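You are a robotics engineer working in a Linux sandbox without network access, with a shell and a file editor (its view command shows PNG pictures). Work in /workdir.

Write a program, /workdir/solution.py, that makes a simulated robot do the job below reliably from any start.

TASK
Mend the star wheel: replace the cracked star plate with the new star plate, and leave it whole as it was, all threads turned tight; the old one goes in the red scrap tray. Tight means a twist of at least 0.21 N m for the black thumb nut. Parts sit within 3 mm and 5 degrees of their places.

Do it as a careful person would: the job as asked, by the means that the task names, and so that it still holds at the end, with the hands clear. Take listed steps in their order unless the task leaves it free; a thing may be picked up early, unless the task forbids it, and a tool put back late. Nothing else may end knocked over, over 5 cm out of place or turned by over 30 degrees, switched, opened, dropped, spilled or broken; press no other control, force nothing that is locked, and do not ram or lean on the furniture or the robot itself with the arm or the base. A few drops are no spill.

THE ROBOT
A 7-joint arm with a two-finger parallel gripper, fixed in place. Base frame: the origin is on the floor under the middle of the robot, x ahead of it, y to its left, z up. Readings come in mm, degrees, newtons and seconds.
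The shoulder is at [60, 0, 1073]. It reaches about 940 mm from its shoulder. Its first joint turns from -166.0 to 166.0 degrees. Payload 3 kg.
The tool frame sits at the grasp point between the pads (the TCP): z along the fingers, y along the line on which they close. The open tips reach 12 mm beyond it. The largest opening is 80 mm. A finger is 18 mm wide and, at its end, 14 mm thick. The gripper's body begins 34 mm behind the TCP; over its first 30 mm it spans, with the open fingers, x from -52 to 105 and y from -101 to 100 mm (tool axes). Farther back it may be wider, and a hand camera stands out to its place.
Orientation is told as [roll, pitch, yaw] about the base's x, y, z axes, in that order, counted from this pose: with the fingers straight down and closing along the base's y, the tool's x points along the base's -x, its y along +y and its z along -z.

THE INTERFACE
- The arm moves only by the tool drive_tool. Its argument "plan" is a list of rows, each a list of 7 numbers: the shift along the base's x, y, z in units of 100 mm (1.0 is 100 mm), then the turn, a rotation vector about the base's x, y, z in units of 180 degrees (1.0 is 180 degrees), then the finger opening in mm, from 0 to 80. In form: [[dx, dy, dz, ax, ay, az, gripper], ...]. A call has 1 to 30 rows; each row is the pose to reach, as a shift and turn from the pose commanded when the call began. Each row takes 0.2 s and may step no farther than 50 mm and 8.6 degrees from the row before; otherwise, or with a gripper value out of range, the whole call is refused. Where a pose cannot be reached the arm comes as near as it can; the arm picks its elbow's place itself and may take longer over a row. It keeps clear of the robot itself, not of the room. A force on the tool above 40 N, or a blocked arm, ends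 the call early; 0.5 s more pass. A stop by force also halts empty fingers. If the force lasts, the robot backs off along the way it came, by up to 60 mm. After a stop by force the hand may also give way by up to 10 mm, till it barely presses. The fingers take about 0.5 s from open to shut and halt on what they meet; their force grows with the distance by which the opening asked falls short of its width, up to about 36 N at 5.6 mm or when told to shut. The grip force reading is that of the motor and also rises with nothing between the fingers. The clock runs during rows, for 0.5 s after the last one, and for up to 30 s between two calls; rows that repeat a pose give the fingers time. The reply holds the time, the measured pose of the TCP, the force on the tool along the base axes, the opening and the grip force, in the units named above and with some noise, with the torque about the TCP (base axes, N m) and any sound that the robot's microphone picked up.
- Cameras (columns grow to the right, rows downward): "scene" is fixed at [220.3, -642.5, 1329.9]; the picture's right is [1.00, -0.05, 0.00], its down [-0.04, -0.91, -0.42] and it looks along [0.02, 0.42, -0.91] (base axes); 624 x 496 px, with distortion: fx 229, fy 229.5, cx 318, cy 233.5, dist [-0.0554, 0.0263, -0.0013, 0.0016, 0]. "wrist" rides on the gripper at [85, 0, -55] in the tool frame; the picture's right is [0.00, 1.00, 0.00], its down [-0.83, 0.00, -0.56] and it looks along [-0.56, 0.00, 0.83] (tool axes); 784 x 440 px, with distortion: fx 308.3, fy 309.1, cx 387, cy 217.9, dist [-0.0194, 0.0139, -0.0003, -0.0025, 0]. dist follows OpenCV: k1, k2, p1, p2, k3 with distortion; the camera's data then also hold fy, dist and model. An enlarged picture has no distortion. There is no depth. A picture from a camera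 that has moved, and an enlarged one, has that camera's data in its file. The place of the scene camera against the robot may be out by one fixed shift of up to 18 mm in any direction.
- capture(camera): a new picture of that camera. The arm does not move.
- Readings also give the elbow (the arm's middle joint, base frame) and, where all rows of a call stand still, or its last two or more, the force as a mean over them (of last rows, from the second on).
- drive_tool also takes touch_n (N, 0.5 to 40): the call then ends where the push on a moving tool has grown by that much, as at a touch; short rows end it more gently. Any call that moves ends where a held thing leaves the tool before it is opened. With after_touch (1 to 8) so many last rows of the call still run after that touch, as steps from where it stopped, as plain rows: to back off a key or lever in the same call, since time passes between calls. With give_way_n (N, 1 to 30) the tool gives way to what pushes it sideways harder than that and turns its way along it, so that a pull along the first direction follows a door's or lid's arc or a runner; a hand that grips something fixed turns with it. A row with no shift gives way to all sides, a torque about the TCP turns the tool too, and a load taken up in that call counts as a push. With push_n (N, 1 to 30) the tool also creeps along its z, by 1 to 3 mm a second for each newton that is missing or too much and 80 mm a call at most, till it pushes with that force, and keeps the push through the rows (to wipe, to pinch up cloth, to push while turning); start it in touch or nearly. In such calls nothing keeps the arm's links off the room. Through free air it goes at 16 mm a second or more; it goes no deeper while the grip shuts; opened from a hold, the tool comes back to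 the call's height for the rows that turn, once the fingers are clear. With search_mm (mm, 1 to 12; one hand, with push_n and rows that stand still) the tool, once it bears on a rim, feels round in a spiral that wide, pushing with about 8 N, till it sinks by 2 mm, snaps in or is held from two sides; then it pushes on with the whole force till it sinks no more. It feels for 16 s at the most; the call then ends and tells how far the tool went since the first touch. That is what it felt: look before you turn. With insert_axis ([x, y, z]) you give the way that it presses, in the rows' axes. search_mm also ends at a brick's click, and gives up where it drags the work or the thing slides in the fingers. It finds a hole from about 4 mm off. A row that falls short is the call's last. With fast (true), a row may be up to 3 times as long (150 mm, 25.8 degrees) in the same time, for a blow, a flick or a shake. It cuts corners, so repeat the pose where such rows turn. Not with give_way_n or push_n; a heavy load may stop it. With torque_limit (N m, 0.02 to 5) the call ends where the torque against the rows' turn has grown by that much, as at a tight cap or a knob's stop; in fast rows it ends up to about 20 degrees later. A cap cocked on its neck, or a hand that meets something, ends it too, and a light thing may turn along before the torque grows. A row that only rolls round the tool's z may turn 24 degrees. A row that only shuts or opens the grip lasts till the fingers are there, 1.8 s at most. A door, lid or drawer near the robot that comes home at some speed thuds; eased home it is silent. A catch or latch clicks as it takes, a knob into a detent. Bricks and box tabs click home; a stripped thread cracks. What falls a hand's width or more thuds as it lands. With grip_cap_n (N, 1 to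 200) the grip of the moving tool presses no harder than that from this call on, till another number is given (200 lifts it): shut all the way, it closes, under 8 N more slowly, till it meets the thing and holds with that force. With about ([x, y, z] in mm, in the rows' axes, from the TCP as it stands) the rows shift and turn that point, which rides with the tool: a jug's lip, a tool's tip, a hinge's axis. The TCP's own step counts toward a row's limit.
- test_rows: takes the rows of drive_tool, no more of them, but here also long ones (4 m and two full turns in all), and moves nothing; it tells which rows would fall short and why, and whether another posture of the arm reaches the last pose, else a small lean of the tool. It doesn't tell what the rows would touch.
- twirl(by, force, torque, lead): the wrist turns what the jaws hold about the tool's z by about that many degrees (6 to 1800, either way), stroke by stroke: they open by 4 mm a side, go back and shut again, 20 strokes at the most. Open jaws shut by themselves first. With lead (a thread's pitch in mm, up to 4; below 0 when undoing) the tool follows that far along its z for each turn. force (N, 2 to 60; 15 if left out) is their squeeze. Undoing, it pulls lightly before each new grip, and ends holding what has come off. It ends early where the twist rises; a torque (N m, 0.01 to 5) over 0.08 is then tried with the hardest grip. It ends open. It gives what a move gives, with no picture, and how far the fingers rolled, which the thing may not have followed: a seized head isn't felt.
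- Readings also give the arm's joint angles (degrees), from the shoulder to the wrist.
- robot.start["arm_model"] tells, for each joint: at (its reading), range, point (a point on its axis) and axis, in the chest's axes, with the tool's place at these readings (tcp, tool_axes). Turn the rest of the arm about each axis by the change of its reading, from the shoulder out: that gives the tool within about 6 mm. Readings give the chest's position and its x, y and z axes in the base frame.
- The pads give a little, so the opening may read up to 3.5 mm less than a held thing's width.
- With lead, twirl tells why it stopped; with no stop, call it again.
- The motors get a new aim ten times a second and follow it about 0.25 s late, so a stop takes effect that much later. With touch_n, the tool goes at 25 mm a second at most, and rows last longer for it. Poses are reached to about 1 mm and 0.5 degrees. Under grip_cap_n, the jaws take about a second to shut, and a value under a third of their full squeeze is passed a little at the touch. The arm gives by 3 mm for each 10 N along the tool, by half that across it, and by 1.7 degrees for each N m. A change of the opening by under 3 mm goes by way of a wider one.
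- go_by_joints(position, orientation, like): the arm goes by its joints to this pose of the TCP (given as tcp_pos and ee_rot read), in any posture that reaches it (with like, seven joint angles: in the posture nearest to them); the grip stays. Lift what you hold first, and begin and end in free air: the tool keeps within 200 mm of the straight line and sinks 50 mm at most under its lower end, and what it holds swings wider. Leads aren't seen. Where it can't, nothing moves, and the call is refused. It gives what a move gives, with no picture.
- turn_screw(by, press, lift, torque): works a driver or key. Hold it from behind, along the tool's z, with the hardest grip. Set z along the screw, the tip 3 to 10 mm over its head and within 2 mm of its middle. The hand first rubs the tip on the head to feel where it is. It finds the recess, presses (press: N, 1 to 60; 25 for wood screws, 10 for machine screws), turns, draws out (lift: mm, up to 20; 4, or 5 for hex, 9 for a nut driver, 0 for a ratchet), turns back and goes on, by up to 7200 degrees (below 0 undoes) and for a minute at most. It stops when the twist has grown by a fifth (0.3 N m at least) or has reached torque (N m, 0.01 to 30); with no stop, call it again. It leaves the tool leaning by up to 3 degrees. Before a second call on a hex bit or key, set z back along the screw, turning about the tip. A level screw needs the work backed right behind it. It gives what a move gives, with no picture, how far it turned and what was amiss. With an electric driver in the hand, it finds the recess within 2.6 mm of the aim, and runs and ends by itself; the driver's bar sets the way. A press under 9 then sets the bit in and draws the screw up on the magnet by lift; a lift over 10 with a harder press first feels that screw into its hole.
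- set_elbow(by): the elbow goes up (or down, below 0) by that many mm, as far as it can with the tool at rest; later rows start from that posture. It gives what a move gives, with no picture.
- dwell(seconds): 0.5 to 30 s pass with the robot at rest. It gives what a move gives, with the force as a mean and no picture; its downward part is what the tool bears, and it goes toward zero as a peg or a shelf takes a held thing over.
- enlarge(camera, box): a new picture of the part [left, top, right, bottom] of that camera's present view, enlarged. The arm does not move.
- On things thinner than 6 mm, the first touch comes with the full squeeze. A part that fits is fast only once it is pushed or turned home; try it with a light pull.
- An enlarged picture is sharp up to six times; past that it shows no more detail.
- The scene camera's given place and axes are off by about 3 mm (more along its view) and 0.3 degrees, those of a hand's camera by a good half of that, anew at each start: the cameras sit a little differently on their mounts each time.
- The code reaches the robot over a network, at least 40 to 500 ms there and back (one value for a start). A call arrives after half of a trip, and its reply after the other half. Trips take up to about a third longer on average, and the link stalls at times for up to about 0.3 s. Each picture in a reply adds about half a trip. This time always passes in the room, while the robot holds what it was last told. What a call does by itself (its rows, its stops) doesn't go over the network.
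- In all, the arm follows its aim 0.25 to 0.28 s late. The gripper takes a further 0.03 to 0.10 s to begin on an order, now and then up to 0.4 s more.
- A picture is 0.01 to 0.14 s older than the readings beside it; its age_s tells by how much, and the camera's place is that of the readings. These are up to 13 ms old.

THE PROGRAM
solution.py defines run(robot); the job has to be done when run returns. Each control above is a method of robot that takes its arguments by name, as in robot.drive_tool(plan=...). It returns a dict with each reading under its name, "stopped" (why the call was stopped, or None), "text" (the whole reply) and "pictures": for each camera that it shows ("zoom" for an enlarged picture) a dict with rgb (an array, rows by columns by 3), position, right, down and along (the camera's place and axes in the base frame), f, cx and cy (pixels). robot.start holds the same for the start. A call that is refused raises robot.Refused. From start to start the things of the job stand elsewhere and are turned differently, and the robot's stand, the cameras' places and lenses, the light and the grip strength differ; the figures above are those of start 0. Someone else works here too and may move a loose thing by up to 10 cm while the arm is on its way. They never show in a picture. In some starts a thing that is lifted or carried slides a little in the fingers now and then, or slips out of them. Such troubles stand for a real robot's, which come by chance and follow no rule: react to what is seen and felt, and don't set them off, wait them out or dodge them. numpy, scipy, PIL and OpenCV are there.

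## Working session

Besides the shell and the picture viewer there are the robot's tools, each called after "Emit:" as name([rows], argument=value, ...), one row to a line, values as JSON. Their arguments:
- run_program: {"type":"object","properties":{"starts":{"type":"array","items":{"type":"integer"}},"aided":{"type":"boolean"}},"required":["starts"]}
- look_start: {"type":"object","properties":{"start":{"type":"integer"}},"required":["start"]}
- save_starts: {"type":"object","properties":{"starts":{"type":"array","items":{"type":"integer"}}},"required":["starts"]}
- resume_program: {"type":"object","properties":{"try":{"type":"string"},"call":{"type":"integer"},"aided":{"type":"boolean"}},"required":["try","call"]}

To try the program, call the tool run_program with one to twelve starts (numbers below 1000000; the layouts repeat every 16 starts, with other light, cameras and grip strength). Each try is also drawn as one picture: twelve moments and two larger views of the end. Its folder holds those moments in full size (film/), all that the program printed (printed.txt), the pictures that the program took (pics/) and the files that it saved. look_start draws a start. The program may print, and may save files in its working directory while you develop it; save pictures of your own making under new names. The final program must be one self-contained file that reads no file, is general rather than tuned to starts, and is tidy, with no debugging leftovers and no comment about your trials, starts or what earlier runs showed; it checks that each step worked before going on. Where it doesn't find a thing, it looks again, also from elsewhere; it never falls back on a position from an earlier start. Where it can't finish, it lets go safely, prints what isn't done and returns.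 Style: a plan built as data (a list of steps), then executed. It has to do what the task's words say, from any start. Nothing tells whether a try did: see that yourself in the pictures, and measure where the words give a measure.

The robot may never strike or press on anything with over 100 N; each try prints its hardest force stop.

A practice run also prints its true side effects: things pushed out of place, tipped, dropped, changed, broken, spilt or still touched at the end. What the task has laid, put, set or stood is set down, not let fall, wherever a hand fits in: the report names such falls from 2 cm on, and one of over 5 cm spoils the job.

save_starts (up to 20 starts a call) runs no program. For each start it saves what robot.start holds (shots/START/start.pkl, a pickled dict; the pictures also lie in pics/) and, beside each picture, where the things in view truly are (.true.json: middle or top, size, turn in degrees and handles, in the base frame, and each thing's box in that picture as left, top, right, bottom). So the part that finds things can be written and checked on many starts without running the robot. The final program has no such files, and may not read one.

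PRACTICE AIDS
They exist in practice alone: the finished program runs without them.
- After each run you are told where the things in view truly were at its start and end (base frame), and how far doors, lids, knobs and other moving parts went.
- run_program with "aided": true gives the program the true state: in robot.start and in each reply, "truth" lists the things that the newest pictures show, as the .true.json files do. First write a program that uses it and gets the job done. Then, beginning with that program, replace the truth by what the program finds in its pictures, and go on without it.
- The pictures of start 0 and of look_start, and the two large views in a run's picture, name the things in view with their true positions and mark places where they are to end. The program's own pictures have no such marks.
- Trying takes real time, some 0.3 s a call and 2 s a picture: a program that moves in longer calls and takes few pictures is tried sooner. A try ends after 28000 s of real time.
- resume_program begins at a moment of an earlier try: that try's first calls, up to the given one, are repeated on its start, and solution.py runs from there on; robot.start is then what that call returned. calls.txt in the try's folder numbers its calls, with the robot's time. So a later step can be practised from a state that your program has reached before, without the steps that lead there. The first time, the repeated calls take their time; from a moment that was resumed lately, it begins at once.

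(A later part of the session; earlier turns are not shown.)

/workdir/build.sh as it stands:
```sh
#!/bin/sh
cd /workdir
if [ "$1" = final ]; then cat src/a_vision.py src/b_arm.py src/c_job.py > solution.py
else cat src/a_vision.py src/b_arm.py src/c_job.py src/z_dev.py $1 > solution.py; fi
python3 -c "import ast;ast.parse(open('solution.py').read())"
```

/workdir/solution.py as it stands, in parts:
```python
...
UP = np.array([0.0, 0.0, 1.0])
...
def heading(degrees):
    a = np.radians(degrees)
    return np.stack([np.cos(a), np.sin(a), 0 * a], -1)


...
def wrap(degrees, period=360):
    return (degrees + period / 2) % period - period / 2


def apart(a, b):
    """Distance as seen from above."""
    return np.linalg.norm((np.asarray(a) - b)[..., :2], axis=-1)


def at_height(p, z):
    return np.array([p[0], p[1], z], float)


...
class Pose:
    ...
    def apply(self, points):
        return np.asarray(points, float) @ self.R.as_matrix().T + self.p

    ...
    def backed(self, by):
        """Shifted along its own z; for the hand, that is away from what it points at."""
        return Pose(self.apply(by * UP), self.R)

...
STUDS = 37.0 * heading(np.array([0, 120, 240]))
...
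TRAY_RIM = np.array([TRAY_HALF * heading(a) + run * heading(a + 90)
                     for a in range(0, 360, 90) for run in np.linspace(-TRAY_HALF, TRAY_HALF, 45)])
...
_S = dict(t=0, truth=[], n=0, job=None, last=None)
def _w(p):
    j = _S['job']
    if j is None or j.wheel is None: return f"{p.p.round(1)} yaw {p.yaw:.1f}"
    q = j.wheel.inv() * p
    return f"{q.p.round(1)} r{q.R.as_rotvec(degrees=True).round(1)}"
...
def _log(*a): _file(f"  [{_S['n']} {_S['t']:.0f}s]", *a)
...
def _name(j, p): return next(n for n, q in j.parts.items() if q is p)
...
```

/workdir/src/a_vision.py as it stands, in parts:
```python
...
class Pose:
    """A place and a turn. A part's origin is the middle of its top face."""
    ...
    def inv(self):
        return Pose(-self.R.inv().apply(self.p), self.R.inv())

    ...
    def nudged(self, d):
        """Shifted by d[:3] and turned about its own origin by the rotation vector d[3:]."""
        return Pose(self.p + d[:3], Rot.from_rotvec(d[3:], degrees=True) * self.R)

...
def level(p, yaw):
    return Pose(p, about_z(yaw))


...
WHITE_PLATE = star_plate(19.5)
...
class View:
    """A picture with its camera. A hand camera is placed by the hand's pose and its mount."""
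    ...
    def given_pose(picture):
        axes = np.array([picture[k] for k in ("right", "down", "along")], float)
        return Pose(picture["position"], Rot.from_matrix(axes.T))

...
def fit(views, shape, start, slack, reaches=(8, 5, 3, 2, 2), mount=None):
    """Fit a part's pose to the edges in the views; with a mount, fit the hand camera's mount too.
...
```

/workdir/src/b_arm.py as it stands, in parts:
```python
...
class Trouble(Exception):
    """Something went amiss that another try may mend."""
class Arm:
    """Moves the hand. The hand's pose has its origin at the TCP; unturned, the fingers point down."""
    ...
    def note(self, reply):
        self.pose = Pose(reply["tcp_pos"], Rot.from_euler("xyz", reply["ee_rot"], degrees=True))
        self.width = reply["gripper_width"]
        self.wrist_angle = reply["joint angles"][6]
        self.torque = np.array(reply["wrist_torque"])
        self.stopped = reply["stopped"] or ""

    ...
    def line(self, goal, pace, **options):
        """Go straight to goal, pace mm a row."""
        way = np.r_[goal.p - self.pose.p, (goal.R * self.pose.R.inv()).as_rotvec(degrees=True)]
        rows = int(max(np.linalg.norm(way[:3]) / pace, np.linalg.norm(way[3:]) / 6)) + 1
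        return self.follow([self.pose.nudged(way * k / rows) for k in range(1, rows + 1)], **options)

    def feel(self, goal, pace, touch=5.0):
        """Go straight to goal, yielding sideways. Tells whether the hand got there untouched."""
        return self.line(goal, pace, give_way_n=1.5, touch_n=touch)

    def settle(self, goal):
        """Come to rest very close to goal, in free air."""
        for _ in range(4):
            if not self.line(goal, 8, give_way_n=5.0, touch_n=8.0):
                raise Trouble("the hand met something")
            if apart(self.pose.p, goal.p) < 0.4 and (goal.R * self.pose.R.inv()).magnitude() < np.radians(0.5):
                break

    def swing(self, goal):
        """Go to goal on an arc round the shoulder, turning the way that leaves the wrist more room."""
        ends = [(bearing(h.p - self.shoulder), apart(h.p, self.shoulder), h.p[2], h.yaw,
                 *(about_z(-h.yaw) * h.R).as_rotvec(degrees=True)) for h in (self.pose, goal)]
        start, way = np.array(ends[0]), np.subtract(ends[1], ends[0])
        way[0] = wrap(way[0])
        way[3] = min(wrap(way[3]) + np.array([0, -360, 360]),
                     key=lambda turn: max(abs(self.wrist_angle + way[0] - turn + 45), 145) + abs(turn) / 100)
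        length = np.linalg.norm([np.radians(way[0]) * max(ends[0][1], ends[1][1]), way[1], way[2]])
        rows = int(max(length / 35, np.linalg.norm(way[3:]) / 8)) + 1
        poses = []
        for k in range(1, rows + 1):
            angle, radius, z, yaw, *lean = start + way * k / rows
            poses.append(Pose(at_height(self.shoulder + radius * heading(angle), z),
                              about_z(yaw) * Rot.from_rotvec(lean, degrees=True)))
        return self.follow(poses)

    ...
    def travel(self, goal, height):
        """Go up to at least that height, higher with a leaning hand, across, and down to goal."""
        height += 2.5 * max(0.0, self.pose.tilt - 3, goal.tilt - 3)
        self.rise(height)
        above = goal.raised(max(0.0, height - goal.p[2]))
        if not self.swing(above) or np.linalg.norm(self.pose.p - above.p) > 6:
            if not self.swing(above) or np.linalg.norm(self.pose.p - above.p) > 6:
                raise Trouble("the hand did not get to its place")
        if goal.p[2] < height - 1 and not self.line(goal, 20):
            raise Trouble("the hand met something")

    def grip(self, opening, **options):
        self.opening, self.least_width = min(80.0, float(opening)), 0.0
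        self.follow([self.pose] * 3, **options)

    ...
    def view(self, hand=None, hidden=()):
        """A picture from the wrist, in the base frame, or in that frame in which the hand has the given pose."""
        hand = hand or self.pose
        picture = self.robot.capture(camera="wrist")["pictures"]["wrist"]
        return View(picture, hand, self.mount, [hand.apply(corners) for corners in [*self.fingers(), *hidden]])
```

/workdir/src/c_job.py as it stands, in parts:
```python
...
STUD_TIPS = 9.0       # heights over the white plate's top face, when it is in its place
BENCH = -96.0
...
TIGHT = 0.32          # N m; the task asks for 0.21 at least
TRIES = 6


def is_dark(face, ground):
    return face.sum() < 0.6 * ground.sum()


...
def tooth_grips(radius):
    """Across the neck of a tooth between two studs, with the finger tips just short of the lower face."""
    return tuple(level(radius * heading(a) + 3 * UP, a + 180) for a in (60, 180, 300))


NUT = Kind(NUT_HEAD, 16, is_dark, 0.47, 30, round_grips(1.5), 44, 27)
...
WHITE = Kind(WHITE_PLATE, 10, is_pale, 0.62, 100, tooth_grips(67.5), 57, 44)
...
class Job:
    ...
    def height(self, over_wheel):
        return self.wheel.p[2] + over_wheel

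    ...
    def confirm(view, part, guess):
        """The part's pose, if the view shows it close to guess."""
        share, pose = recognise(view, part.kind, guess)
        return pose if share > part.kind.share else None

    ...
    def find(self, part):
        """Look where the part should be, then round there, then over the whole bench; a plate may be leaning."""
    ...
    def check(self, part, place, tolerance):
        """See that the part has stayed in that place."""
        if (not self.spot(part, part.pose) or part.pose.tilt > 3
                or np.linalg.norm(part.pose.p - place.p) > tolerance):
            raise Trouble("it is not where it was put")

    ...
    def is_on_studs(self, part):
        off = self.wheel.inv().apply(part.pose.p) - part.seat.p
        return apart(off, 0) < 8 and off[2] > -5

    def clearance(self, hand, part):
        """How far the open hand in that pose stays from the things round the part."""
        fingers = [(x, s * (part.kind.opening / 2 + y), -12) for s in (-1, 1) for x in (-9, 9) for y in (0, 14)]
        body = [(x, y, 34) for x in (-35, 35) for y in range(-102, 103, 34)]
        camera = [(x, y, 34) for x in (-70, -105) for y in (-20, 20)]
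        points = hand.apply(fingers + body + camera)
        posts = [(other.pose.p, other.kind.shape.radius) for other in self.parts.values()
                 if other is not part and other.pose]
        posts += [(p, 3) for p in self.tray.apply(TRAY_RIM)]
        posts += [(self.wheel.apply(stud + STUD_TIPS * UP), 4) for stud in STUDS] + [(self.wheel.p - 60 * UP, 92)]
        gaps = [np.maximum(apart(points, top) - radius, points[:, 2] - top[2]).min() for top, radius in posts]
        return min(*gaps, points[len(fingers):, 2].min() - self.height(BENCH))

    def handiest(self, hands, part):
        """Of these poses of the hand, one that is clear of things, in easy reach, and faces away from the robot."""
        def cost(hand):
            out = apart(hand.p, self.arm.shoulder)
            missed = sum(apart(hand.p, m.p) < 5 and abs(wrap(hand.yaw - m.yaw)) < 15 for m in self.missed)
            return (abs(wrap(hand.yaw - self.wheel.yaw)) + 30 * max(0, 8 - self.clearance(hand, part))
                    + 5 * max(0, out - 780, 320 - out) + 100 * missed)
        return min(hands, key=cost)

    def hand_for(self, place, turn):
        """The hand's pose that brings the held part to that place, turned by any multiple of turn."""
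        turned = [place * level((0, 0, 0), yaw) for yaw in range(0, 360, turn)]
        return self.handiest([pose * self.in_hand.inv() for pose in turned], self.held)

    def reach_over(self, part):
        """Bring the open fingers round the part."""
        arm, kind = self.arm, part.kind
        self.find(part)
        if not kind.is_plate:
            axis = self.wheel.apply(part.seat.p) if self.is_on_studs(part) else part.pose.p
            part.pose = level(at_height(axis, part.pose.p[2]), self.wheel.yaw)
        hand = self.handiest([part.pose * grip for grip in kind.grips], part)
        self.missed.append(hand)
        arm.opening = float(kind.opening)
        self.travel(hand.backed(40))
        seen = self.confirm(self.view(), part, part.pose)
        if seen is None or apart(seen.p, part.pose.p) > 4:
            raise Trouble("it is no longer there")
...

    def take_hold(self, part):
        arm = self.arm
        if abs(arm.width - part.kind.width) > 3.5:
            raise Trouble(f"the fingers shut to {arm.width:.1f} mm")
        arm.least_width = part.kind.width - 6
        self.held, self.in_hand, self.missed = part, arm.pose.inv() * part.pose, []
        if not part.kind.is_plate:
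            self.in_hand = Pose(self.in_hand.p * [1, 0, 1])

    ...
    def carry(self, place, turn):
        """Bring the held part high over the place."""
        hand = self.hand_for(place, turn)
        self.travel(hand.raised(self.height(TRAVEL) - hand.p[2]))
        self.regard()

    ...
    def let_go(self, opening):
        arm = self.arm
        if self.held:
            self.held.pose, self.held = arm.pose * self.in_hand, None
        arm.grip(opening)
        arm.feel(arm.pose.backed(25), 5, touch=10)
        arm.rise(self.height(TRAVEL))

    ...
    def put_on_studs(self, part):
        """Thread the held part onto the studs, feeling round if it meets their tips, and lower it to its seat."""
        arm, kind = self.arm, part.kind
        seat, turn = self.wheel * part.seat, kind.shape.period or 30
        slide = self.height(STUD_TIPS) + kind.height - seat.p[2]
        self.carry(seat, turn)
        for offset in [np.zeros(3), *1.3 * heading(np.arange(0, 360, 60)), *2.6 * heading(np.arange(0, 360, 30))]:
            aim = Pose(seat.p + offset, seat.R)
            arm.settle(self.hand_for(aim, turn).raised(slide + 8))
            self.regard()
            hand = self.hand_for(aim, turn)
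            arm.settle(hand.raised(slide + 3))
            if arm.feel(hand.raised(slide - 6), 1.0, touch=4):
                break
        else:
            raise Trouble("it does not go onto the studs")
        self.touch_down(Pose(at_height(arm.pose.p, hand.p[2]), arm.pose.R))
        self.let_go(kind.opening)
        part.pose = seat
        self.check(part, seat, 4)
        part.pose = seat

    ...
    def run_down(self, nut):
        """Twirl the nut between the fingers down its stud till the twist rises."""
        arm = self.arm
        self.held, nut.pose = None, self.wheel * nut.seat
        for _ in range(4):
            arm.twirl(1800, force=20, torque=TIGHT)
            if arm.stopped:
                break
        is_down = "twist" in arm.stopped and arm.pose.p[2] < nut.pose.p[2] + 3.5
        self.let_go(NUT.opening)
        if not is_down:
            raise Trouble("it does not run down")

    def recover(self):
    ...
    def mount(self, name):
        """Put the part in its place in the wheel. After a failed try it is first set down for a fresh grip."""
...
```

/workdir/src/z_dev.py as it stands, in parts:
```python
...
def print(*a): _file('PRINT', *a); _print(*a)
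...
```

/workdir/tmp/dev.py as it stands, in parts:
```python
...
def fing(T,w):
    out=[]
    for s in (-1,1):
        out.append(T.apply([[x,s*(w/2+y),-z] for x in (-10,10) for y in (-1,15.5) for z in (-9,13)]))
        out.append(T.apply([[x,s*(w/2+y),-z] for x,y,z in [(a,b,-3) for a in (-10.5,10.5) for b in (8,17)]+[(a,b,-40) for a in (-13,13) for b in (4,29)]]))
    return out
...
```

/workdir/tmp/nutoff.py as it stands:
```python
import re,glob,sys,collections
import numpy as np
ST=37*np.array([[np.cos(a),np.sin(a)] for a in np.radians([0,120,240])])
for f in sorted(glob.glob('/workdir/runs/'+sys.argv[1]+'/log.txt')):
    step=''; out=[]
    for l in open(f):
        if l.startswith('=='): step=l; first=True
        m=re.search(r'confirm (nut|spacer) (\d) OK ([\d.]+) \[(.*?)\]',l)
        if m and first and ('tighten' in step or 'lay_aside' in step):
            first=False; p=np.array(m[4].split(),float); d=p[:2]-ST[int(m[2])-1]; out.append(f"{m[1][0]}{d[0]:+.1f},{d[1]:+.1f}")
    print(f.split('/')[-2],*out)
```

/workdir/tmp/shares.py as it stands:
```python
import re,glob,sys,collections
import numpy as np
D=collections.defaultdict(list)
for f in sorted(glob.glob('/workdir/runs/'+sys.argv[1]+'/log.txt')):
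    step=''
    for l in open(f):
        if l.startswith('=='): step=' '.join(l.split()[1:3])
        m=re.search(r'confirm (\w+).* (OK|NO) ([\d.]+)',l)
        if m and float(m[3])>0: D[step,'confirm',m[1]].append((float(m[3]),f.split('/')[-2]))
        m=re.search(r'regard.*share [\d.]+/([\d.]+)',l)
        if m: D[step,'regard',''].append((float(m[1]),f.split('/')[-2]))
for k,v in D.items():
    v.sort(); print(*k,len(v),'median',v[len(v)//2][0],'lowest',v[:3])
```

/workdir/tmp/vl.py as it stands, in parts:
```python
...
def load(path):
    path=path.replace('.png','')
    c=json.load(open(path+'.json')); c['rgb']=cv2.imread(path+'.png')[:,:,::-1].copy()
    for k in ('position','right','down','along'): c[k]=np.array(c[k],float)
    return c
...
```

```bash
cd /workdir; grep -h "wheel \|cal " runs/019_start12/log.txt | cut -c1-150| head -14; grep -h "wheel \|cal " runs/019_start15/log.txt | cut -c1-150 | head -8
```

```text
  [18 26s] wheel [561.9 562.4 837.8] r[ 0.   0.  44.8] mount [-87.4  -1.3  54.1] r[107.7 107.1  34.2] share 0.72
  [22 32s] cal (-190, 0, 190)  | [1.1 1.  0.2] [-0.13  0.11  0.06] | [1.4 1.1 0.3] [-0.13  0.11  0.07]
  [27 41s] cal (0, 0, 110)  | [-1.9  2.3  0.1] [-0.03  0.08 -0.17] | [-2.   2.1 -0.1] [-0.03  0.09 -0.22]
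  [31 47s] cal (0, 0, 110)  | [ 0.9  3.1 -0.1] [0.11 0.05 0.17] | [ 0.9  3.  -0.1] [0.1  0.06 0.21]
  [36 54s] cal (-40, 0, 135)  | [0.3 0.9 0.2] [-0.02 -0.02  0.19] | [0.3 0.7 0.1] [-0.05  0.    0.22]
  [41 60s] cal (-20, 70, 110)  | [ 0.5  0.3 -0.4] [ 0.04 -0.05  0.  ] | [ 0.5  0.3 -0.3] [ 0.04 -0.06  0.01]
  [45 64s] cal (0, 0, 75)  | [ 1.5  0.5 -0.1] [ 0.02 -0.14 -0.08] | [1.4 0.6 0. ] [ 0.01 -0.16 -0.08]
  [49 69s] cal (-190, 0, 190)  | [ 0.9  0.5 -0. ] [-0.05  0.15 -0.04] | [ 1.   0.6 -0. ] [-0.08  0.16 -0.04]
  [54 78s] cal (0, 0, 110)  | [-1.4  2.9 -0.3] [ 0.03  0.04 -0.23] | [-1.4  2.9 -0.2] [ 0.03  0.04 -0.29]
  [58 84s] cal (0, 0, 110)  | [0.6 3.  0. ] [0.08 0.06 0.16] | [0.5 3.  0. ] [0.08 0.06 0.2 ]
  [63 92s] cal (-40, 0, 135)  | [ 0.4  1.2 -0.1] [-0.   -0.01  0.22] | [ 0.4  1.1 -0.1] [-0.02  0.    0.27]
  [68 97s] cal (-20, 70, 110)  | [ 1.3  0.5 -0.7] [-0.06  0.01 -0.05] | [ 1.3  0.4 -0.7] [-0.06  0.01 -0.06]
  [72 102s] cal (0, 0, 75)  | [ 1.3  0.2 -0.4] [ 0.04 -0.04 -0.06] | [ 1.3  0.1 -0.3] [ 0.04 -0.05 -0.06]
  [76 107s] cal (-190, 0, 190)  | [ 1.6  0.6 -0.4] [-0.08  0.05 -0.05] | [ 1.7  0.7 -0.4] [-0.08  0.04 -0.05]
  [18 27s] wheel [420.5 420.9 837.9] r[ 0.   0.  44.3] mount [-83.4   0.9  57. ] r[108.2 106.9  33.2] share 0.81
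  [22 33s] cal (-190, 0, 190)  | [ 0.7 -0.3  0.1] [-0.21  0.21  0.02] | [ 0.8 -0.2  0.1] [-0.22  0.21  0.02]
  [27 43s] cal (0, 0, 110)  | [ 2.1  0.9 -0.2] [ 0.08 -0.04 -0.26] | [ 2.2  1.  -0.1] [ 0.08 -0.05 -0.28]
  [31 49s] cal (0, 0, 110)  | [ 2.1 -0.7 -0.3] [-0.01 -0.    0.19] | [ 2.1 -0.7 -0.3] [-0.01 -0.    0.22]
  [36 57s] cal (-40, 0, 135)  | [ 0.6 -0.9 -0.7] [0.01 0.08 0.18] | [ 0.6 -0.9 -0.7] [0.01 0.08 0.18]
  [41 63s] cal (-20, 70, 110)  | [ 0.1 -0.9  0.1] [-0.01 -0.06  0.03] | [ 0.1 -0.8  0.1] [-0.01 -0.07  0.04]
  [45 68s] cal (0, 0, 75)  | [ 0.1 -1.  -0.2] [-0.09 -0.17 -0.07] | [ 0.1 -1.  -0.1] [-0.09 -0.17 -0.07]
  [49 74s] cal (-190, 0, 190)  | [ 0.5 -0.5 -0.2] [-0.1   0.16 -0.01] | [ 0.6 -0.4 -0.1] [-0.1   0.15 -0.01]
```

```bash
cd /workdir; cat > tmp/cal2.py <<'E'
exec(open('/workdir/tmp/dev.py').read())
from scipy.optimize import least_squares
for run in ('019_start12','019_start15'):
    out,mp,mr=pickle.load(open(f'/workdir/runs/{run}/cal.pkl','rb')); M=Pose(mp,Rot.from_rotvec(mr))
    H=[Pose(r[0][0],Rot.from_rotvec(r[0][1])) for r in out]; C=[View.given_pose(r[1][2]) for r in out]; C2=[View.given_pose(r[2][2]) for r in out]
    def res(x,C=C):
        o=[]
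        for h,c in zip(H,C):
            hh=c.nudged(x[:6])*M.nudged(x[6:]).inv()
            o.append(np.r_[hh.p-h.p,3*(hh.R*h.R.inv()).as_rotvec(degrees=True)])
        return np.array(o)
    s=least_squares(lambda x:np.r_[res(x).ravel(),0.02*x],np.zeros(12)); print(run,s.x.round(2), 'M',M.nudged(s.x[6:]).p.round(2))
    print((res(s.x)/[1,1,1,3,3,3]).round(2))
E
python3 tmp/cal2.py
```

```text
019_start12 [ 0.3  -1.75  1.3   0.02 -0.03 -0.29  0.22 -1.64  1.17 -0.05 -0.04 -0.28] M [-85.08  -0.04  56.07]
[[ 0.06  0.28  0.32 -0.11  0.14  0.04]
 [-0.25 -0.48  0.09 -0.01 -0.   -0.18]
 [ 0.23  0.01 -0.07  0.06  0.03  0.16]
 [-0.35  0.47  0.36 -0.09 -0.08  0.17]
 [-0.56 -0.43 -0.23  0.07 -0.02 -0.01]
 [ 0.45 -0.2   0.03  0.04 -0.11 -0.1 ]
 [-0.16 -0.21  0.1  -0.03  0.19 -0.06]
 [ 0.29  0.16 -0.26  0.04 -0.05 -0.25]
 [-0.11 -0.04  0.11  0.04  0.04  0.14]
 [-0.25  0.77  0.05 -0.06 -0.07  0.2 ]
 [ 0.27 -0.2  -0.56 -0.04  0.04 -0.07]
 [ 0.25 -0.53 -0.24  0.06 -0.01 -0.07]
 [ 0.56 -0.09 -0.27 -0.06  0.08 -0.07]
 [-0.07  0.33  0.09  0.1   0.06 -0.01]
 [-0.03 -0.02  0.19  0.1   0.05 -0.01]
 [-1.23  0.51 -0.17 -0.11 -0.06  0.3 ]
 [ 0.11  0.21  0.36  0.1   0.08 -0.12]
 [ 0.78 -0.54  0.1   0.   -0.2  -0.14]]
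019_start15 [-1.29 -0.18  0.38  0.02  0.03 -0.06 -1.24  0.    0.37 -0.01  0.06 -0.06] M [-84.94   0.    55.27]
[[ 0.36  0.42  0.13 -0.15  0.2   0.02]
 [-0.09 -0.12 -0.12  0.05  0.02 -0.26]
 [-0.13  0.07 -0.18  0.04  0.07  0.19]
 [ 0.22 -0.16 -0.06  0.06  0.05  0.18]
 [-0.28 -0.12  0.19  0.05 -0.07  0.03]
 [-0.26 -0.22 -0.13 -0.03 -0.18 -0.07]
 [ 0.13  0.23 -0.1  -0.04  0.15 -0.01]
 [-0.16  0.1  -0.25 -0.01  0.03 -0.19]
 [ 0.5  -0.09  0.3   0.05  0.04  0.08]
 [-0.42  0.54  0.   -0.14 -0.29  0.11]
 [ 0.16 -0.26 -0.14  0.04 -0.06 -0.06]
 [ 0.12 -0.36  0.25  0.05 -0.1  -0.12]
 [ 0.18 -0.19 -0.12 -0.14  0.26  0.02]
 [-0.03 -0.15  0.03  0.01 -0.06 -0.29]
 [ 0.15 -0.08  0.05  0.08  0.01  0.24]
 [-0.52  0.32  0.29 -0.    0.07  0.25]
 [ 0.1   0.13 -0.04  0.02  0.03 -0.06]
 [-0.01 -0.05 -0.1   0.03 -0.06 -0.1 ]]
```

```bash
cd /workdir; cat >> tmp/cal2.py <<'E'
    T=[c.nudged(s.x[:6])*M.nudged(s.x[6:]).inv() for c in C2]
    W0=level((562,562,836),45) if '12' in run else level((420.7,420.7,836),45)
    for name,HH,k,zs in (('reply',H,1,5),('settled',T,2,5),('settled, z fixed',T,2,0)):
        for rep in range(3):
            views=[View(out[i][k][2],HH[i],M,fing(HH[i],80)) for i in range(6*rep,6*rep+6)]
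            W,m=W0,M
            for reaches in ((12, 8, 5, 3), (3, 2, 2)):
                W, share, m = fit(views, WHITE_PLATE, W, [5, 5, zs, 0, 0, 3], reaches, m)
            print(name,W.p.round(1),round(W.yaw,2),m.p.round(1),(m.R*M.R.inv()).as_rotvec(degrees=True).round(2),round(share,2))
E
sed -i 's/^    print((res(s.x).*$//' tmp/cal2.py; python3 tmp/cal2.py
```

```text
019_start12 [ 0.3  -1.75  1.3   0.02 -0.03 -0.29  0.22 -1.64  1.17 -0.05 -0.04 -0.28] M [-85.08  -0.04  56.07]
reply [562.2 562.5 837.4] 44.89 [-84.8  -2.   55.2] [ 0.44 -0.06 -0.14] 0.76
reply [562.2 562.3 835.1] 44.89 [-85.2  -1.4  53.4] [ 0.34 -0.01 -0.23] 0.78
reply [562.4 562.4 839.1] 44.85 [-84.7  -2.1  57.4] [ 0.41 -0.03 -0.16] 0.67
settled [562.1 562.2 837.4] 45.07 [-85.4  -0.9  55.2] [ 0.11 -0.16 -0.04] 0.84
settled [562.1 562.3 836.6] 45.0 [-85.3  -0.8  54.6] [ 0.11 -0.15 -0.11] 0.85
settled [562.1 562.3 836.8] 44.99 [-85.5  -0.8  54.7] [ 0.13 -0.16 -0.11] 0.84
settled, z fixed [562.1 562.3 836. ] 45.14 [-85.4  -1.   53.8] [ 0.08 -0.15  0.03] 0.82
settled, z fixed [562.1 562.3 836. ] 45.03 [-85.3  -0.8  54. ] [ 0.1  -0.14 -0.09] 0.84
settled, z fixed [562.2 562.3 836. ] 45.03 [-85.5  -0.8  53.9] [ 0.1  -0.15 -0.08] 0.83
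019_start15 [-1.29 -0.18  0.38  0.02  0.03 -0.06 -1.24  0.    0.37 -0.01  0.06 -0.06] M [-84.94   0.    55.27]
reply [420.9 420.9 836.5] 45.14 [-82.4  -0.4  56.3] [0.04 0.13 0.13] 0.81
reply [420.6 420.9 835.9] 45.23 [-83.1  -0.7  55.5] [ 0.06 -0.05  0.19] 0.82
reply [420.7 420.9 836.6] 45.09 [-82.   -0.   56.7] [0.04 0.3  0.01] 0.75
settled [420.7 420.7 836.7] 45.02 [-82.9  -0.1  56.3] [ 0.01 -0.02  0.01] 0.83
settled [420.7 420.8 836.9] 45.04 [-83.4  -0.2  56.1] [ 0.02 -0.2   0.06] 0.83
settled [420.6 420.8 836.9] 44.96 [-83.1   0.1  56.4] [ 0.01 -0.07 -0.03] 0.83
settled, z fixed [420.7 420.8 836. ] 45.01 [-83.   -0.1  55.6] [ 0.02 -0.02  0.01] 0.83
settled, z fixed [420.7 420.9 836. ] 45.05 [-83.5  -0.2  55.2] [ 0.02 -0.2   0.07] 0.84
settled, z fixed [420.7 420.8 836. ] 44.97 [-83.1   0.   55.5] [ 0.01 -0.07 -0.02] 0.83
```

```bash
cd /workdir; cat > tmp/edit.py <<'E'
def edit(p,pairs):
    s=open(p).read()
    for a,b in pairs:
        if isinstance(a,tuple):
            assert s.count(a[0])==1,(s.count(a[0]),a[0]); i=s.index(a[0]); j=s.index(a[1],i); s=s[:i]+b+s[j:]
        else:
            assert s.count(a)==1,(s.count(a),a); s=s.replace(a,b)
    open(p,'w').write(s)
E
python3 - <<'E'
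exec(open('/workdir/tmp/edit.py').read())
edit('/workdir/src/b_arm.py',[
('''        hand = hand or self.pose
''','''        if hand is None:
            self.note(self.robot.dwell(seconds=0.5))    # the hand creeps on a little after a move
            hand = self.pose
'''),
(('''    def settle(self, goal):''','''    def swing('''),'''    def is_at(self, goal, mm, degrees):
        turn = np.degrees((goal.R * self.pose.R.inv()).magnitude())
        return np.linalg.norm(self.pose.p - goal.p) < mm and turn < degrees

    def settle(self, goal):
        """Come to rest very close to goal, in free air."""
        for _ in range(4):
            if not self.line(goal, 8, give_way_n=5.0, touch_n=8.0):
                raise Trouble("the hand met something")
            if apart(self.pose.p, goal.p) < 0.4 and self.is_at(goal, 1.5, 0.5):
                return
        if not self.is_at(goal, 2.5, 2):
            raise Trouble("the hand did not get to its place")

'''),
('''        if not self.swing(above) or np.linalg.norm(self.pose.p - above.p) > 6:
            if not self.swing(above) or np.linalg.norm(self.pose.p - above.p) > 6:
                raise Trouble("the hand did not get to its place")
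''','''        if not any(self.swing(above) and self.is_at(above, 6, 4) for _ in range(2)):
            raise Trouble("the hand did not get to its place")
''')])
edit('/workdir/src/c_job.py',[
("radius * heading(a) + 3 * UP","radius * heading(a) + 2.5 * UP"),
('''TRIES = 6
''','''TRIES = 6

# Points on what is fixed of the wheel: the tips of the studs and the rims of the flange and of the foot.
FIXTURE = np.vstack([centre + radius * heading(np.arange(0, 360, 10)) for centre, radius in
                     [*[(stud + STUD_TIPS * UP, 4) for stud in STUDS], (-60 * UP, 50), (-84 * UP, 85)]])
'''),
(('''    def clearance(self''','''    def take_hold('''),'''    def clearance(self, hand, part):
        """How far the open hand in that pose stays from the things round the part."""
        things = [other.pose.apply(points) for other in self.parts.values() if other is not part and other.pose
                  for points in (other.kind.shape.points, other.kind.shape.face)]
        x, y, z = hand.inv().apply(np.vstack([*things, self.tray.apply(TRAY_RIM), self.wheel.apply(FIXTURE)])).T
        fingers = np.max([abs(x) - 9, abs(abs(y) - part.kind.opening / 2 - 7) - 7, 4 * (-12 - z)], 0)
        body = np.max([abs(x) - 35, abs(y) - 102, 34 - z], 0)
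        camera = np.max([abs(x + 70) - 35, abs(y) - 25, 34 - z], 0)
        corners = hand.apply([(x, side * y, 34) for x, y in ((35, 102), (-35, 102), (-105, 25)) for side in (-1, 1)])
        return min(fingers.min(), body.min(), camera.min(), corners[:, 2].min() - self.height(BENCH))

    def awkwardness(self, hand, part):
        """Low for a pose of the hand that is clear of things, in easy reach, and faces away from the robot."""
        out = apart(hand.p, self.arm.shoulder)
        missed = sum(apart(hand.p, m.p) < 5 and abs(wrap(hand.yaw - m.yaw)) < 15 for m in self.missed)
        return (abs(wrap(hand.yaw - self.wheel.yaw)) + 30 * max(0, 8 - self.clearance(hand, part))
                + 10 * max(0, out - 770, 320 - out) + 150 * missed)

    def best_grip(self, part):
        """A plate's teeth in line with the studs are a last resort: held by one, it can't go down the studs."""
        options = [(part.pose * grip, 0) for grip in part.kind.grips]
        if part.kind.is_plate:
            options += [(part.pose * level((0, 0, 0), 60) * grip, 200) for grip in part.kind.grips]
        return min(options, key=lambda option: self.awkwardness(option[0], part) + option[1])[0]

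    def hand_for(self, place, turn):
        """The hand's pose that brings the held part to that place, turned by any multiple of turn."""
        hands = [place * level((0, 0, 0), yaw) * self.in_hand.inv() for yaw in range(0, 360, turn)]
        return min(hands, key=lambda hand: self.awkwardness(hand, self.held))

    def reach_over(self, part):
        """Bring the open fingers round the part."""
        arm, kind = self.arm, part.kind
        self.find(part)
        if not kind.is_plate:
            axis = self.wheel.apply(part.seat.p) if self.is_on_studs(part) else part.pose.p
            part.pose = level(at_height(axis, part.pose.p[2]), self.wheel.yaw)
        hand = self.best_grip(part)
        self.missed.append(hand)
        arm.opening = float(kind.opening)
        self.travel(hand.backed(40))
        seen = self.confirm(self.view(), part, part.pose)
        if seen is None or apart(seen.p, part.pose.p) > 6:
            raise Trouble("it is no longer there")
        arm.settle(hand.backed(18))
        arm.feel(hand, 2.5)
        if not arm.is_at(hand, 3.5, 4):
            raise Trouble("the fingers did not get round it")

'''),
('''        self.carry(seat, turn)
        for offset''','''        if self.clearance(self.hand_for(seat, turn), part) < -2:
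            raise Trouble("this grip leaves the hand no room at the wheel")
        self.carry(seat, turn)
        for offset'''),
('''        is_down = "twist" in arm.stopped and arm.pose.p[2] < nut.pose.p[2] + 3.5
        self.let_go(NUT.opening)
        if not is_down:
            raise Trouble("it does not run down")
''','''        is_tight = "twist" in arm.stopped
        self.let_go(NUT.opening)
        if not is_tight:
            raise Trouble("it does not run down")
        self.check(nut, self.wheel * nut.seat, 2.2)
'''),
('''        self.check(part, seat, 4)
''','''        self.check(part, seat, 3)
''')])
E
cat > tmp/fumble.py <<'E'


# dev: let plates fall at chosen moments of their carries
import random as _rnd
_follow = Arm.follow
def _follow2(a, poses, **k):
    j = _S['job']
    if j.held and j.held.kind.is_plate and a.least_width > 0 and len(poses) > 3 and not k:
        name = _name(j, j.held) + str(j.parts["new plate"].pose.p[2] > j.height(-60) and j.held.kind is WHITE)
        rng = _S.setdefault('rng', _rnd.Random(int(abs(a.mount.p[0] * 1e6))))
        if name not in _S and rng.random() < 0.55:
            _S[name] = 1
            n = rng.randrange(1, len(poses) + 1)
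            _follow(a, poses[:n])
            _log('FUMBLE', name, _w(a.pose * j.in_hand))
            keep = a.least_width; a.grip(j.held.kind.opening); a.grip(0); a.least_width = keep
            raise Trouble("(dropped on purpose)")
    return _follow(a, poses, **k)
Arm.follow = _follow2
E
./build.sh tmp/fumble.py; python3 -c "exec(open('solution.py').read())"
```

```text
(no output)
```

Emit:
run_program(starts=[3,4,7,10,11,15], aided=true)

```text
start 3: the program ran to its end; ended at 1869 s after 710 calls; force stops 0; side effects: none; picture: runs/020_start3/film.png
truly, at the start (base frame, mm): new star plate middle [382.0, 764.0, 763.0], turned -33.0 degrees; white star plate middle [562.0, 562.0, 831.0], turned -45.0 degrees; black thumb nut middle [588.0, 588.0, 844.0], turned -45.0 degrees; black thumb nut middle [526.0, 572.0, 844.0], turned -45.0 degrees; black thumb nut middle [572.0, 526.0, 844.0], turned -45.0 degrees; cracked star plate middle [562.0, 562.0, 781.0], turned -45.0 degrees; red scrap tray top [750.0, 368.0, 744.0], turned -45.0 degrees
truly, at the end (base frame, mm): new star plate middle [562.0, 562.0, 781.0], turned -46.0 degrees; spacer middle [588.0, 587.0, 806.0], turned -47.0 degrees; white star plate middle [562.0, 562.0, 831.0], turned -45.0 degrees; black thumb nut middle [588.0, 588.0, 844.0], turned 153.0 degrees; black thumb nut middle [526.0, 572.0, 844.0], turned 131.0 degrees; black thumb nut middle [572.0, 526.0, 844.0], turned 149.0 degrees; cracked star plate middle [751.0, 371.0, 749.0], turned -45.0 degrees; red scrap tray top [750.0, 368.0, 744.0], turned -45.0 degrees; scrap tray middle [750.0, 368.0, 754.0], turned -45.0 degrees
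mount new plate: (dropped on purpose)
mount new plate: it slipped out of the fingers
mount white plate: (dropped on purpose)
nut 1 is tight: 0.33 N m
nut 2 is tight: 0.33 N m
nut 3 is tight: 0.45 N m
The wheel is mended.

start 4: the program ran to its end; ended at 1849 s after 738 calls; force stops 0; side effects: none; picture: runs/020_start4/film.png
truly, at the start (base frame, mm): new star plate middle [382.0, 764.0, 763.0], turned -33.0 degrees; spacer middle [588.0, 588.0, 806.0], turned -45.0 degrees; spacer middle [526.0, 572.0, 806.0], turned -45.0 degrees; spacer middle [572.0, 526.0, 806.0], turned -45.0 degrees; white star plate middle [562.0, 562.0, 831.0], turned -45.0 degrees; black thumb nut middle [588.0, 588.0, 844.0], turned -45.0 degrees; black thumb nut middle [526.0, 572.0, 844.0], turned -45.0 degrees; black thumb nut middle [572.0, 526.0, 844.0], turned -45.0 degrees; cracked star plate middle [562.0, 562.0, 781.0], turned -45.0 degrees; red scrap tray top [750.0, 368.0, 744.0], turned -45.0 degrees
truly, at the end (base frame, mm): new star plate middle [562.0, 562.0, 781.0], turned -45.0 degrees; spacer middle [588.0, 589.0, 806.0], turned -45.0 degrees; white star plate middle [562.0, 562.0, 831.0], turned -46.0 degrees; black thumb nut middle [588.0, 588.0, 844.0], turned 150.0 degrees; black thumb nut middle [526.0, 572.0, 844.0], turned 153.0 degrees; black thumb nut middle [572.0, 526.0, 844.0], turned 149.0 degrees; cracked star plate middle [751.0, 367.0, 749.0], turned -45.0 degrees; red scrap tray top [750.0, 368.0, 744.0], turned -45.0 degrees; scrap tray middle [750.0, 368.0, 754.0], turned -45.0 degrees
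lay aside white plate: (dropped on purpose)
scrap cracked plate: (dropped on purpose)
mount new plate: (dropped on purpose)
mount white plate: (dropped on purpose)
nut 1 is tight: 0.43 N m
nut 2 is tight: 0.38 N m
nut 3 is tight: 0.36 N m
The wheel is mended.

start 7: the program ran to its end; ended at 2211 s after 734 calls; force stops 0; side effects: none; picture: runs/020_start7/film.png
truly, at the start (base frame, mm): new star plate middle [693.0, -382.0, 763.0], turned -123.0 degrees; spacer middle [518.0, -588.0, 806.0], turned -135.0 degrees; spacer middle [456.0, -572.0, 806.0], turned -135.0 degrees; white star plate middle [491.0, -562.0, 831.0], turned -135.0 degrees; black thumb nut middle [518.0, -588.0, 844.0], turned -135.0 degrees; black thumb nut middle [501.0, -526.0, 844.0], turned -135.0 degrees; black thumb nut middle [456.0, -572.0, 844.0], turned -135.0 degrees; cracked star plate middle [491.0, -562.0, 781.0], turned -135.0 degrees; red scrap tray top [297.0, -750.0, 744.0], turned -135.0 degrees
truly, at the end (base frame, mm): new star plate middle [491.0, -562.0, 781.0], turned -15.0 degrees; spacer middle [517.0, -588.0, 806.0], turned -135.0 degrees; white star plate middle [491.0, -561.0, 831.0], turned -135.0 degrees; black thumb nut middle [518.0, -588.0, 844.0], turned -79.0 degrees; black thumb nut middle [501.0, -526.0, 844.0], turned -69.0 degrees; black thumb nut middle [456.0, -572.0, 844.0], turned 61.0 degrees; cracked star plate middle [300.0, -751.0, 749.0], turned -135.0 degrees; red scrap tray top [298.0, -749.0, 744.0], turned -135.0 degrees; scrap tray middle [298.0, -749.0, 754.0], turned -135.0 degrees
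lay aside white plate: (dropped on purpose)
scrap cracked plate: (dropped on purpose)
mount new plate: (dropped on purpose)
mount white plate: (dropped on purpose)
nut 1 is tight: 0.36 N m
nut 2 is tight: 0.46 N m
nut 3 is tight: 0.42 N m
The wheel is mended.

start 10: the program ran to its end; ended at 1861 s after 673 calls; force stops 0; side effects: none; picture: runs/020_start10/film.png
truly, at the start (base frame, mm): new star plate middle [382.0, 764.0, 763.0], turned -33.0 degrees; spacer middle [526.0, 572.0, 806.0], turned -45.0 degrees; white star plate middle [562.0, 562.0, 831.0], turned -45.0 degrees; black thumb nut middle [588.0, 588.0, 844.0], turned -45.0 degrees; black thumb nut middle [526.0, 572.0, 844.0], turned -45.0 degrees; black thumb nut middle [572.0, 526.0, 844.0], turned -45.0 degrees; cracked star plate middle [562.0, 562.0, 781.0], turned -45.0 degrees; red scrap tray top [750.0, 368.0, 744.0], turned -45.0 degrees
truly, at the end (base frame, mm): new star plate middle [561.0, 562.0, 781.0], turned -45.0 degrees; spacer middle [588.0, 588.0, 806.0], turned -45.0 degrees; white star plate middle [562.0, 562.0, 831.0], turned -46.0 degrees; black thumb nut middle [588.0, 588.0, 844.0], turned 149.0 degrees; black thumb nut middle [526.0, 572.0, 844.0], turned 151.0 degrees; black thumb nut middle [572.0, 526.0, 844.0], turned 149.0 degrees; cracked star plate middle [751.0, 370.0, 749.0], turned -45.0 degrees; red scrap tray top [750.0, 368.0, 744.0], turned -45.0 degrees; scrap tray middle [750.0, 368.0, 754.0], turned -45.0 degrees; leaflet middle [642.0, 876.0, 873.0], turned -46.0 degrees
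lay aside white plate: (dropped on purpose)
scrap cracked plate: (dropped on purpose)
nut 1 is tight: 0.37 N m
nut 2 is tight: 0.40 N m
nut 3 is tight: 0.36 N m
The wheel is mended.

start 11: the program ran to its end; ended at 1934 s after 743 calls; force stops 0; side effects: none; picture: runs/020_start11/film.png
truly, at the start (base frame, mm): new star plate middle [382.0, 764.0, 763.0], turned -33.0 degrees; spacer middle [588.0, 588.0, 806.0], turned -45.0 degrees; spacer middle [526.0, 572.0, 806.0], turned -45.0 degrees; spacer middle [572.0, 527.0, 806.0], turned -45.0 degrees; white star plate middle [562.0, 562.0, 831.0], turned -45.0 degrees; black thumb nut middle [588.0, 588.0, 844.0], turned -45.0 degrees; black thumb nut middle [526.0, 572.0, 844.0], turned -45.0 degrees; black thumb nut middle [572.0, 527.0, 844.0], turned -45.0 degrees; cracked star plate middle [562.0, 562.0, 781.0], turned -45.0 degrees; red scrap tray top [749.0, 368.0, 744.0], turned -45.0 degrees
truly, at the end (base frame, mm): new star plate middle [562.0, 563.0, 781.0], turned -45.0 degrees; spacer middle [587.0, 588.0, 806.0], turned -45.0 degrees; white star plate middle [562.0, 563.0, 831.0], turned -45.0 degrees; black thumb nut middle [588.0, 588.0, 844.0], turned 150.0 degrees; black thumb nut middle [526.0, 572.0, 844.0], turned 155.0 degrees; black thumb nut middle [572.0, 527.0, 844.0], turned 151.0 degrees; cracked star plate middle [752.0, 370.0, 749.0], turned -45.0 degrees; red scrap tray top [751.0, 367.0, 744.0], turned -45.0 degrees; scrap tray middle [751.0, 367.0, 754.0], turned -45.0 degrees
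lay aside white plate: (dropped on purpose)
scrap cracked plate: (dropped on purpose)
mount new plate: (dropped on purpose)
mount white plate: (dropped on purpose)
mount nut 3: it is no longer there
nut 1 is tight: 0.43 N m
nut 2 is tight: 0.33 N m
nut 3 is tight: 0.35 N m
The wheel is mended.

start 15: the program ran to its end; ended at 2019 s after 661 calls; force stops 0; side effects: none; picture: runs/020_start15/film.png
truly, at the start (base frame, mm): new star plate middle [240.0, 622.0, 763.0], turned -33.0 degrees; white star plate middle [421.0, 421.0, 831.0], turned -45.0 degrees; black thumb nut middle [447.0, 447.0, 844.0], turned -45.0 degrees; black thumb nut middle [385.0, 430.0, 844.0], turned -45.0 degrees; black thumb nut middle [430.0, 385.0, 844.0], turned -45.0 degrees; cracked star plate middle [421.0, 421.0, 781.0], turned -45.0 degrees; red scrap tray top [608.0, 226.0, 744.0], turned -45.0 degrees
truly, at the end (base frame, mm): new star plate middle [421.0, 420.0, 781.0], turned -45.0 degrees; spacer middle [447.0, 447.0, 806.0], turned -46.0 degrees; white star plate middle [421.0, 420.0, 831.0], turned -45.0 degrees; black thumb nut middle [447.0, 447.0, 844.0], turned 150.0 degrees; black thumb nut middle [385.0, 430.0, 844.0], turned 159.0 degrees; black thumb nut middle [430.0, 385.0, 844.0], turned 156.0 degrees; cracked star plate middle [611.0, 228.0, 749.0], turned -45.0 degrees; red scrap tray top [609.0, 226.0, 744.0], turned -45.0 degrees; scrap tray middle [609.0, 226.0, 754.0], turned -45.0 degrees
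lay aside white plate: (dropped on purpose)
mount white plate: (dropped on purpose)
nut 1 is tight: 0.46 N m
nut 2 is tight: 0.34 N m
nut 3 is tight: 0.36 N m
The wheel is mended.
```

```bash
cd /workdir; python3 tmp/shares.py '020*'; python3 tmp/nutoff.py '020*'; for s in runs/020*; do awk '/^== /{s=$0} /TOUCH/{c[s]++} END{for(k in c) if(c[k]>1) print FILENAME,k,c[k]}' $s/log.txt; done; grep -h " wheel \[" runs/020*/log.txt | sed 's/.*wheel \[/[/' | cut -c1-110; grep -h -A8 FUMBLE runs/020*/log.txt | grep "FUMBLE\|confirm.*OK" | cut -c1-150 | awk '/FUMBLE/{print; n=0; next} n++<1'
```

```text
locate new confirm new 6 median 0.96 lowest [(0.93, '020_start10'), (0.93, '020_start15'), (0.95, '020_start7')]
lay_aside nut confirm nut 54 median 0.77 lowest [(0.67, '020_start11'), (0.67, '020_start11'), (0.67, '020_start4')]
lay_aside nut regard  54 median 0.72 lowest [(0.59, '020_start7'), (0.6, '020_start7'), (0.61, '020_start11')]
lay_aside white confirm white 32 median 0.92 lowest [(0.15, '020_start10'), (0.15, '020_start15'), (0.18, '020_start7')]
lay_aside white regard  24 median 0.92 lowest [(0.85, '020_start10'), (0.85, '020_start15'), (0.86, '020_start15')]
lay_aside spacer confirm spacer 54 median 0.83 lowest [(0.71, '020_start15'), (0.71, '020_start15'), (0.73, '020_start15')]
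lay_aside spacer regard  54 median 0.76 lowest [(0.64, '020_start10'), (0.64, '020_start15'), (0.66, '020_start15')]
scrap cracked confirm cracked 26 median 0.91 lowest [(0.8, '020_start10'), (0.8, '020_start15'), (0.81, '020_start15')]
scrap cracked regard  24 median 0.88 lowest [(0.83, '020_start15'), (0.84, '020_start11'), (0.85, '020_start10')]
mount new confirm new 28 median 0.96 lowest [(0.83, '020_start15'), (0.84, '020_start7'), (0.87, '020_start10')]
mount new regard  19 median 0.89 lowest [(0.8, '020_start11'), (0.84, '020_start10'), (0.85, '020_start10')]
mount spacer confirm spacer 54 median 0.83 lowest [(0.7, '020_start11'), (0.73, '020_start15'), (0.75, '020_start15')]
mount spacer regard  54 median 0.74 lowest [(0.62, '020_start15'), (0.64, '020_start15'), (0.66, '020_start10')]
mount white confirm white 33 median 0.93 lowest [(0.15, '020_start15'), (0.16, '020_start3'), (0.17, '020_start7')]
mount white regard  19 median 0.92 lowest [(0.85, '020_start10'), (0.88, '020_start10'), (0.89, '020_start10')]
mount nut confirm nut 55 median 0.8 lowest [(0.62, '020_start4'), (0.64, '020_start11'), (0.65, '020_start4')]
mount nut regard  54 median 0.74 lowest [(0.66, '020_start10'), (0.69, '020_start10'), (0.7, '020_start10')]
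tighten nut confirm nut 36 median 0.78 lowest [(0.63, '020_start4'), (0.65, '020_start11'), (0.67, '020_start11')]
020_start10 n-0.4,-0.0 n-0.5,+0.1 n-0.6,+0.1 s+0.6,+0.1 s-0.2,-0.0 s+0.4,+0.1 n-0.3,-0.1 n-0.3,-0.0 n-0.7,-0.2
020_start11 n-0.1,-0.0 n-0.3,-0.0 n-0.5,-0.1 s+0.2,-0.9 s+0.3,-0.2 s+0.3,-0.8 n-0.1,+0.0 n-0.3,+0.1 n-0.5,-0.2
020_start15 n-0.8,-0.2 n-0.7,+0.3 n-0.8,+0.0 s+0.3,-0.3 s+0.2,-0.0 s+0.2,+0.1 n-0.7,-0.1 n-0.5,+0.3 n-0.5,-0.1
020_start3 n-0.2,-0.2 n-0.7,-0.3 n-0.4,-0.3 s+0.5,+0.0 s+0.2,-0.1 s+0.0,-0.3 n-0.3,-0.2 n-0.8,-0.0 n-0.8,-0.1
020_start4 n-0.1,+0.1 n-0.5,-0.4 n-0.4,-0.2 s+0.2,-0.7 s+0.4,-0.4 s-0.1,-0.3 n-0.4,-0.5 n-0.1,-0.3 n-0.6,-0.4
020_start7 n-0.5,+0.3 n-0.6,-0.0 n-0.5,-0.1 s-0.6,+0.2 s+0.3,+0.1 s+0.4,-0.1 n-0.7,+0.3 n-0.6,-0.1 n-0.3,-0.2
runs/020_start10/log.txt == mount spacer 1 3
[562.2 561.9 836.8] r[ 0.   0.  45.1] mount [-84.8  -1.6  55.6] r[107.6 108.   33.3] share 0.82
[562.1 562.2 836.1] r[ 0.  0. 45.] mount [-86.1   1.2  54.3] r[107.4 107.7  33.4] share 0.85
[420.7 420.7 835.6] r[ 0.   0.  45.1] mount [-83.4   0.1  55. ] r[107.5 107.7  33.3] share 0.83
[562.2 562.1 836. ] r[ 0.   0.  45.1] mount [-85.9  -0.4  56.4] r[107.6 107.9  33.5] share 0.84
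[562.1 562.1 836. ] r[ 0.  0. 45.] mount [-88.   -0.2  59.9] r[107.8 107.8  33.6] share 0.86
[ 491.3 -562.2  836. ] r[  0.    0.  -45.2] mount [-85.9  -1.5  53.6] r[107.7 107.7  33.6] share 0.84
  [167 671s] FUMBLE white plateFalse [-149.4  145.4  -26.2] r[-0.1  0.   0.2]
  [181 693s] confirm white plate OK 0.90 [-153.2  149.4  -85.7] r[ 0.1 -0.1 -5.6] off [ 0.3  0.4 -0.6] | true white[-153, 150, -87]
  [323 875s] FUMBLE cracked plateFalse [  -3.5 -267.    67.6] r[ 0.2 -0.4  0.2]
  [339 898s] confirm cracked plate OK 0.90 [  -4.6 -267.3  -81.7] r[0.1 0.  0.1] off [ 0.3  0.2 -0.9] | true cracked[-5, -267, -83]
  [156 661s] FUMBLE white plateFalse [-81.5  92.9  68.2] r[ 0.  -0.1 -0. ]
  [169 683s] confirm white plate OK 0.95 [-105.5  103.7  -59.7] r[-13.7 -11.9   5.5] off [-0.3  0.4  0.4] | true white[-104, 103, -60]tilt18
  [329 883s] FUMBLE cracked plateFalse [  -1.6 -268.    31.1] r[0.  0.1 0.2]
  [346 907s] confirm cracked plate OK 0.98 [  -1.7 -268.5  -82.5] r[ 0.  -0.2  0.5] off [-0.2 -0.5  0.2] | true cracked[-2, -269, -82]
  [388 961s] FUMBLE new plateFalse [ 13.7 271.  -21.9] r[ 0.2  0.2 12.1]
  [402 982s] confirm new plate OK 0.96 [ 13.7 272.  -68.1] r[ 0.1 -0.  12. ] off [-0.4 -0.3  0.7] | true new[13, 272, -68]
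  [533 1162s] FUMBLE white plateTrue [-153.9  145.5  -56.7] r[0.1 0.1 1.4]
  [547 1184s] confirm white plate OK 0.94 [-157.6  144.4  -86.1] r[ 0.  -0.1  5. ] off [-0.2 -0.2 -0. ] | true white[-157, 144, -86]
  [159 713s] FUMBLE white plateFalse [-151.7  150.1   69.6] r[-0.2  0.1 -0.2]
  [172 737s] confirm white plate OK 0.91 [-155.   148.9  -85.7] r[-0.  -0.1  0.1] off [ 0.1  0.  -1.1] | true white[-155, 149, -86]
  [469 1225s] FUMBLE white plateTrue [-152.5  144.8  -55.8] r[-0.   0.2  0.5]
  [483 1251s] confirm white plate OK 0.93 [-157.2  142.1  -85.7] r[-0.1 -0.1  4.3] off [ 0.5  0.1 -0.6] | true white[-157, 142, -86]
  [332 870s] FUMBLE new plateFalse [ 15.4 269.8  33.2] r[-0. -0. 12.]
  [346 889s] confirm new plate OK 0.97 [ 17.8 271.  -68.2] r[ 0.1 -0.1 12.2] off [-0.2 -0.6  0.4] | true new[18, 271, -68]
  [510 1106s] FUMBLE white plateTrue [-23.3  23.6  68.9] r[ 0.2  0.1 -0. ]
  [523 1127s] confirm white plate OK 0.98 [ 35.7 120.8 -54.9] r[-17.2  14.   34.2] off [ 0.2 -0.8  0.2] | true white[35, 119, -55]tilt22
  [169 668s] FUMBLE white plateFalse [-153.5  152.9   68.2] r[-0.3 -0.   0.1]
  [182 688s] confirm white plate OK 0.98 [-163.8  152.9  -86.1] r[ 0.2 -0.1 -2.1] off [ 0.  -0.2  0.1] | true white[-164, 153, -86]
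  [331 875s] FUMBLE cracked plateFalse [  12.8 -134.8   67.9] r[-0.  -0.   0.1]
  [347 898s] confirm cracked plate OK 0.97 [  12.7 -133.5  -62.6] r[-9.3 -0.1  0.3] off [ 0.3 -0.4  0.2] | true cracked[13, -134, -62]tilt10
  [394 957s] FUMBLE new plateFalse [ 14.9 269.9  32.5] r[ 0.3  0.1 12.1]
  [408 977s] confirm new plate OK 0.98 [ 16.  269.5 -67.9] r[ 0.2 -0.1 11.8] off [-0.  -0.3  1. ] | true new[16, 269, -68]
  [548 1167s] FUMBLE white plateTrue [-153.9  153.1   29.8] r[0.6 1.  0.2]
  [562 1188s] confirm white plate OK 0.97 [-162.4  156.   -86.3] r[ 0.2 -0.1 -2.3] off [ 0.1 -0.4 -0.2] | true white[-162, 156, -86]
  [167 727s] FUMBLE white plateFalse [-107.1  108.7   67.8] r[-0.2  0.3 -0.2]
  [180 750s] confirm white plate OK 0.91 [-119.   109.5  -80.5] r[ -4.2   0.9 119.8] off [ 0.1  0.  -0.3] | true white[-119, 109, -81]tilt4
  [324 983s] FUMBLE cracked plateFalse [  -0.8 -268.6   30.6] r[-0.  -0.1 -0.1]
  [341 1012s] confirm cracked plate OK 0.92 [  -1.5 -268.5  -81.8] r[ -0.   -0.2 119.9] off [ 0.   0.1 -0.5] | true cracked[-2, -268, -82]
  [383 1082s] FUMBLE new plateFalse [ 21.7 201.4  69.6] r[  0.3  -0.5 128.7]
  [396 1106s] confirm new plate OK 0.93 [ 22.  158.  -75.9] r[  3.7  -7.8 126.6] off [ 0.1  0.2 -0.4] | true new[22, 159, -76]tilt7
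  [534 1341s] FUMBLE white plateTrue [-155.3  141.8   67.2] r[  0.2  -0.1 120.2]
  [547 1366s] confirm white plate OK 0.93 [-161.1  141.   -85.7] r[  0.   -0.2 116.6] off [-0.2  0.4 -0.1] | true white[-161, 141, -86]
```

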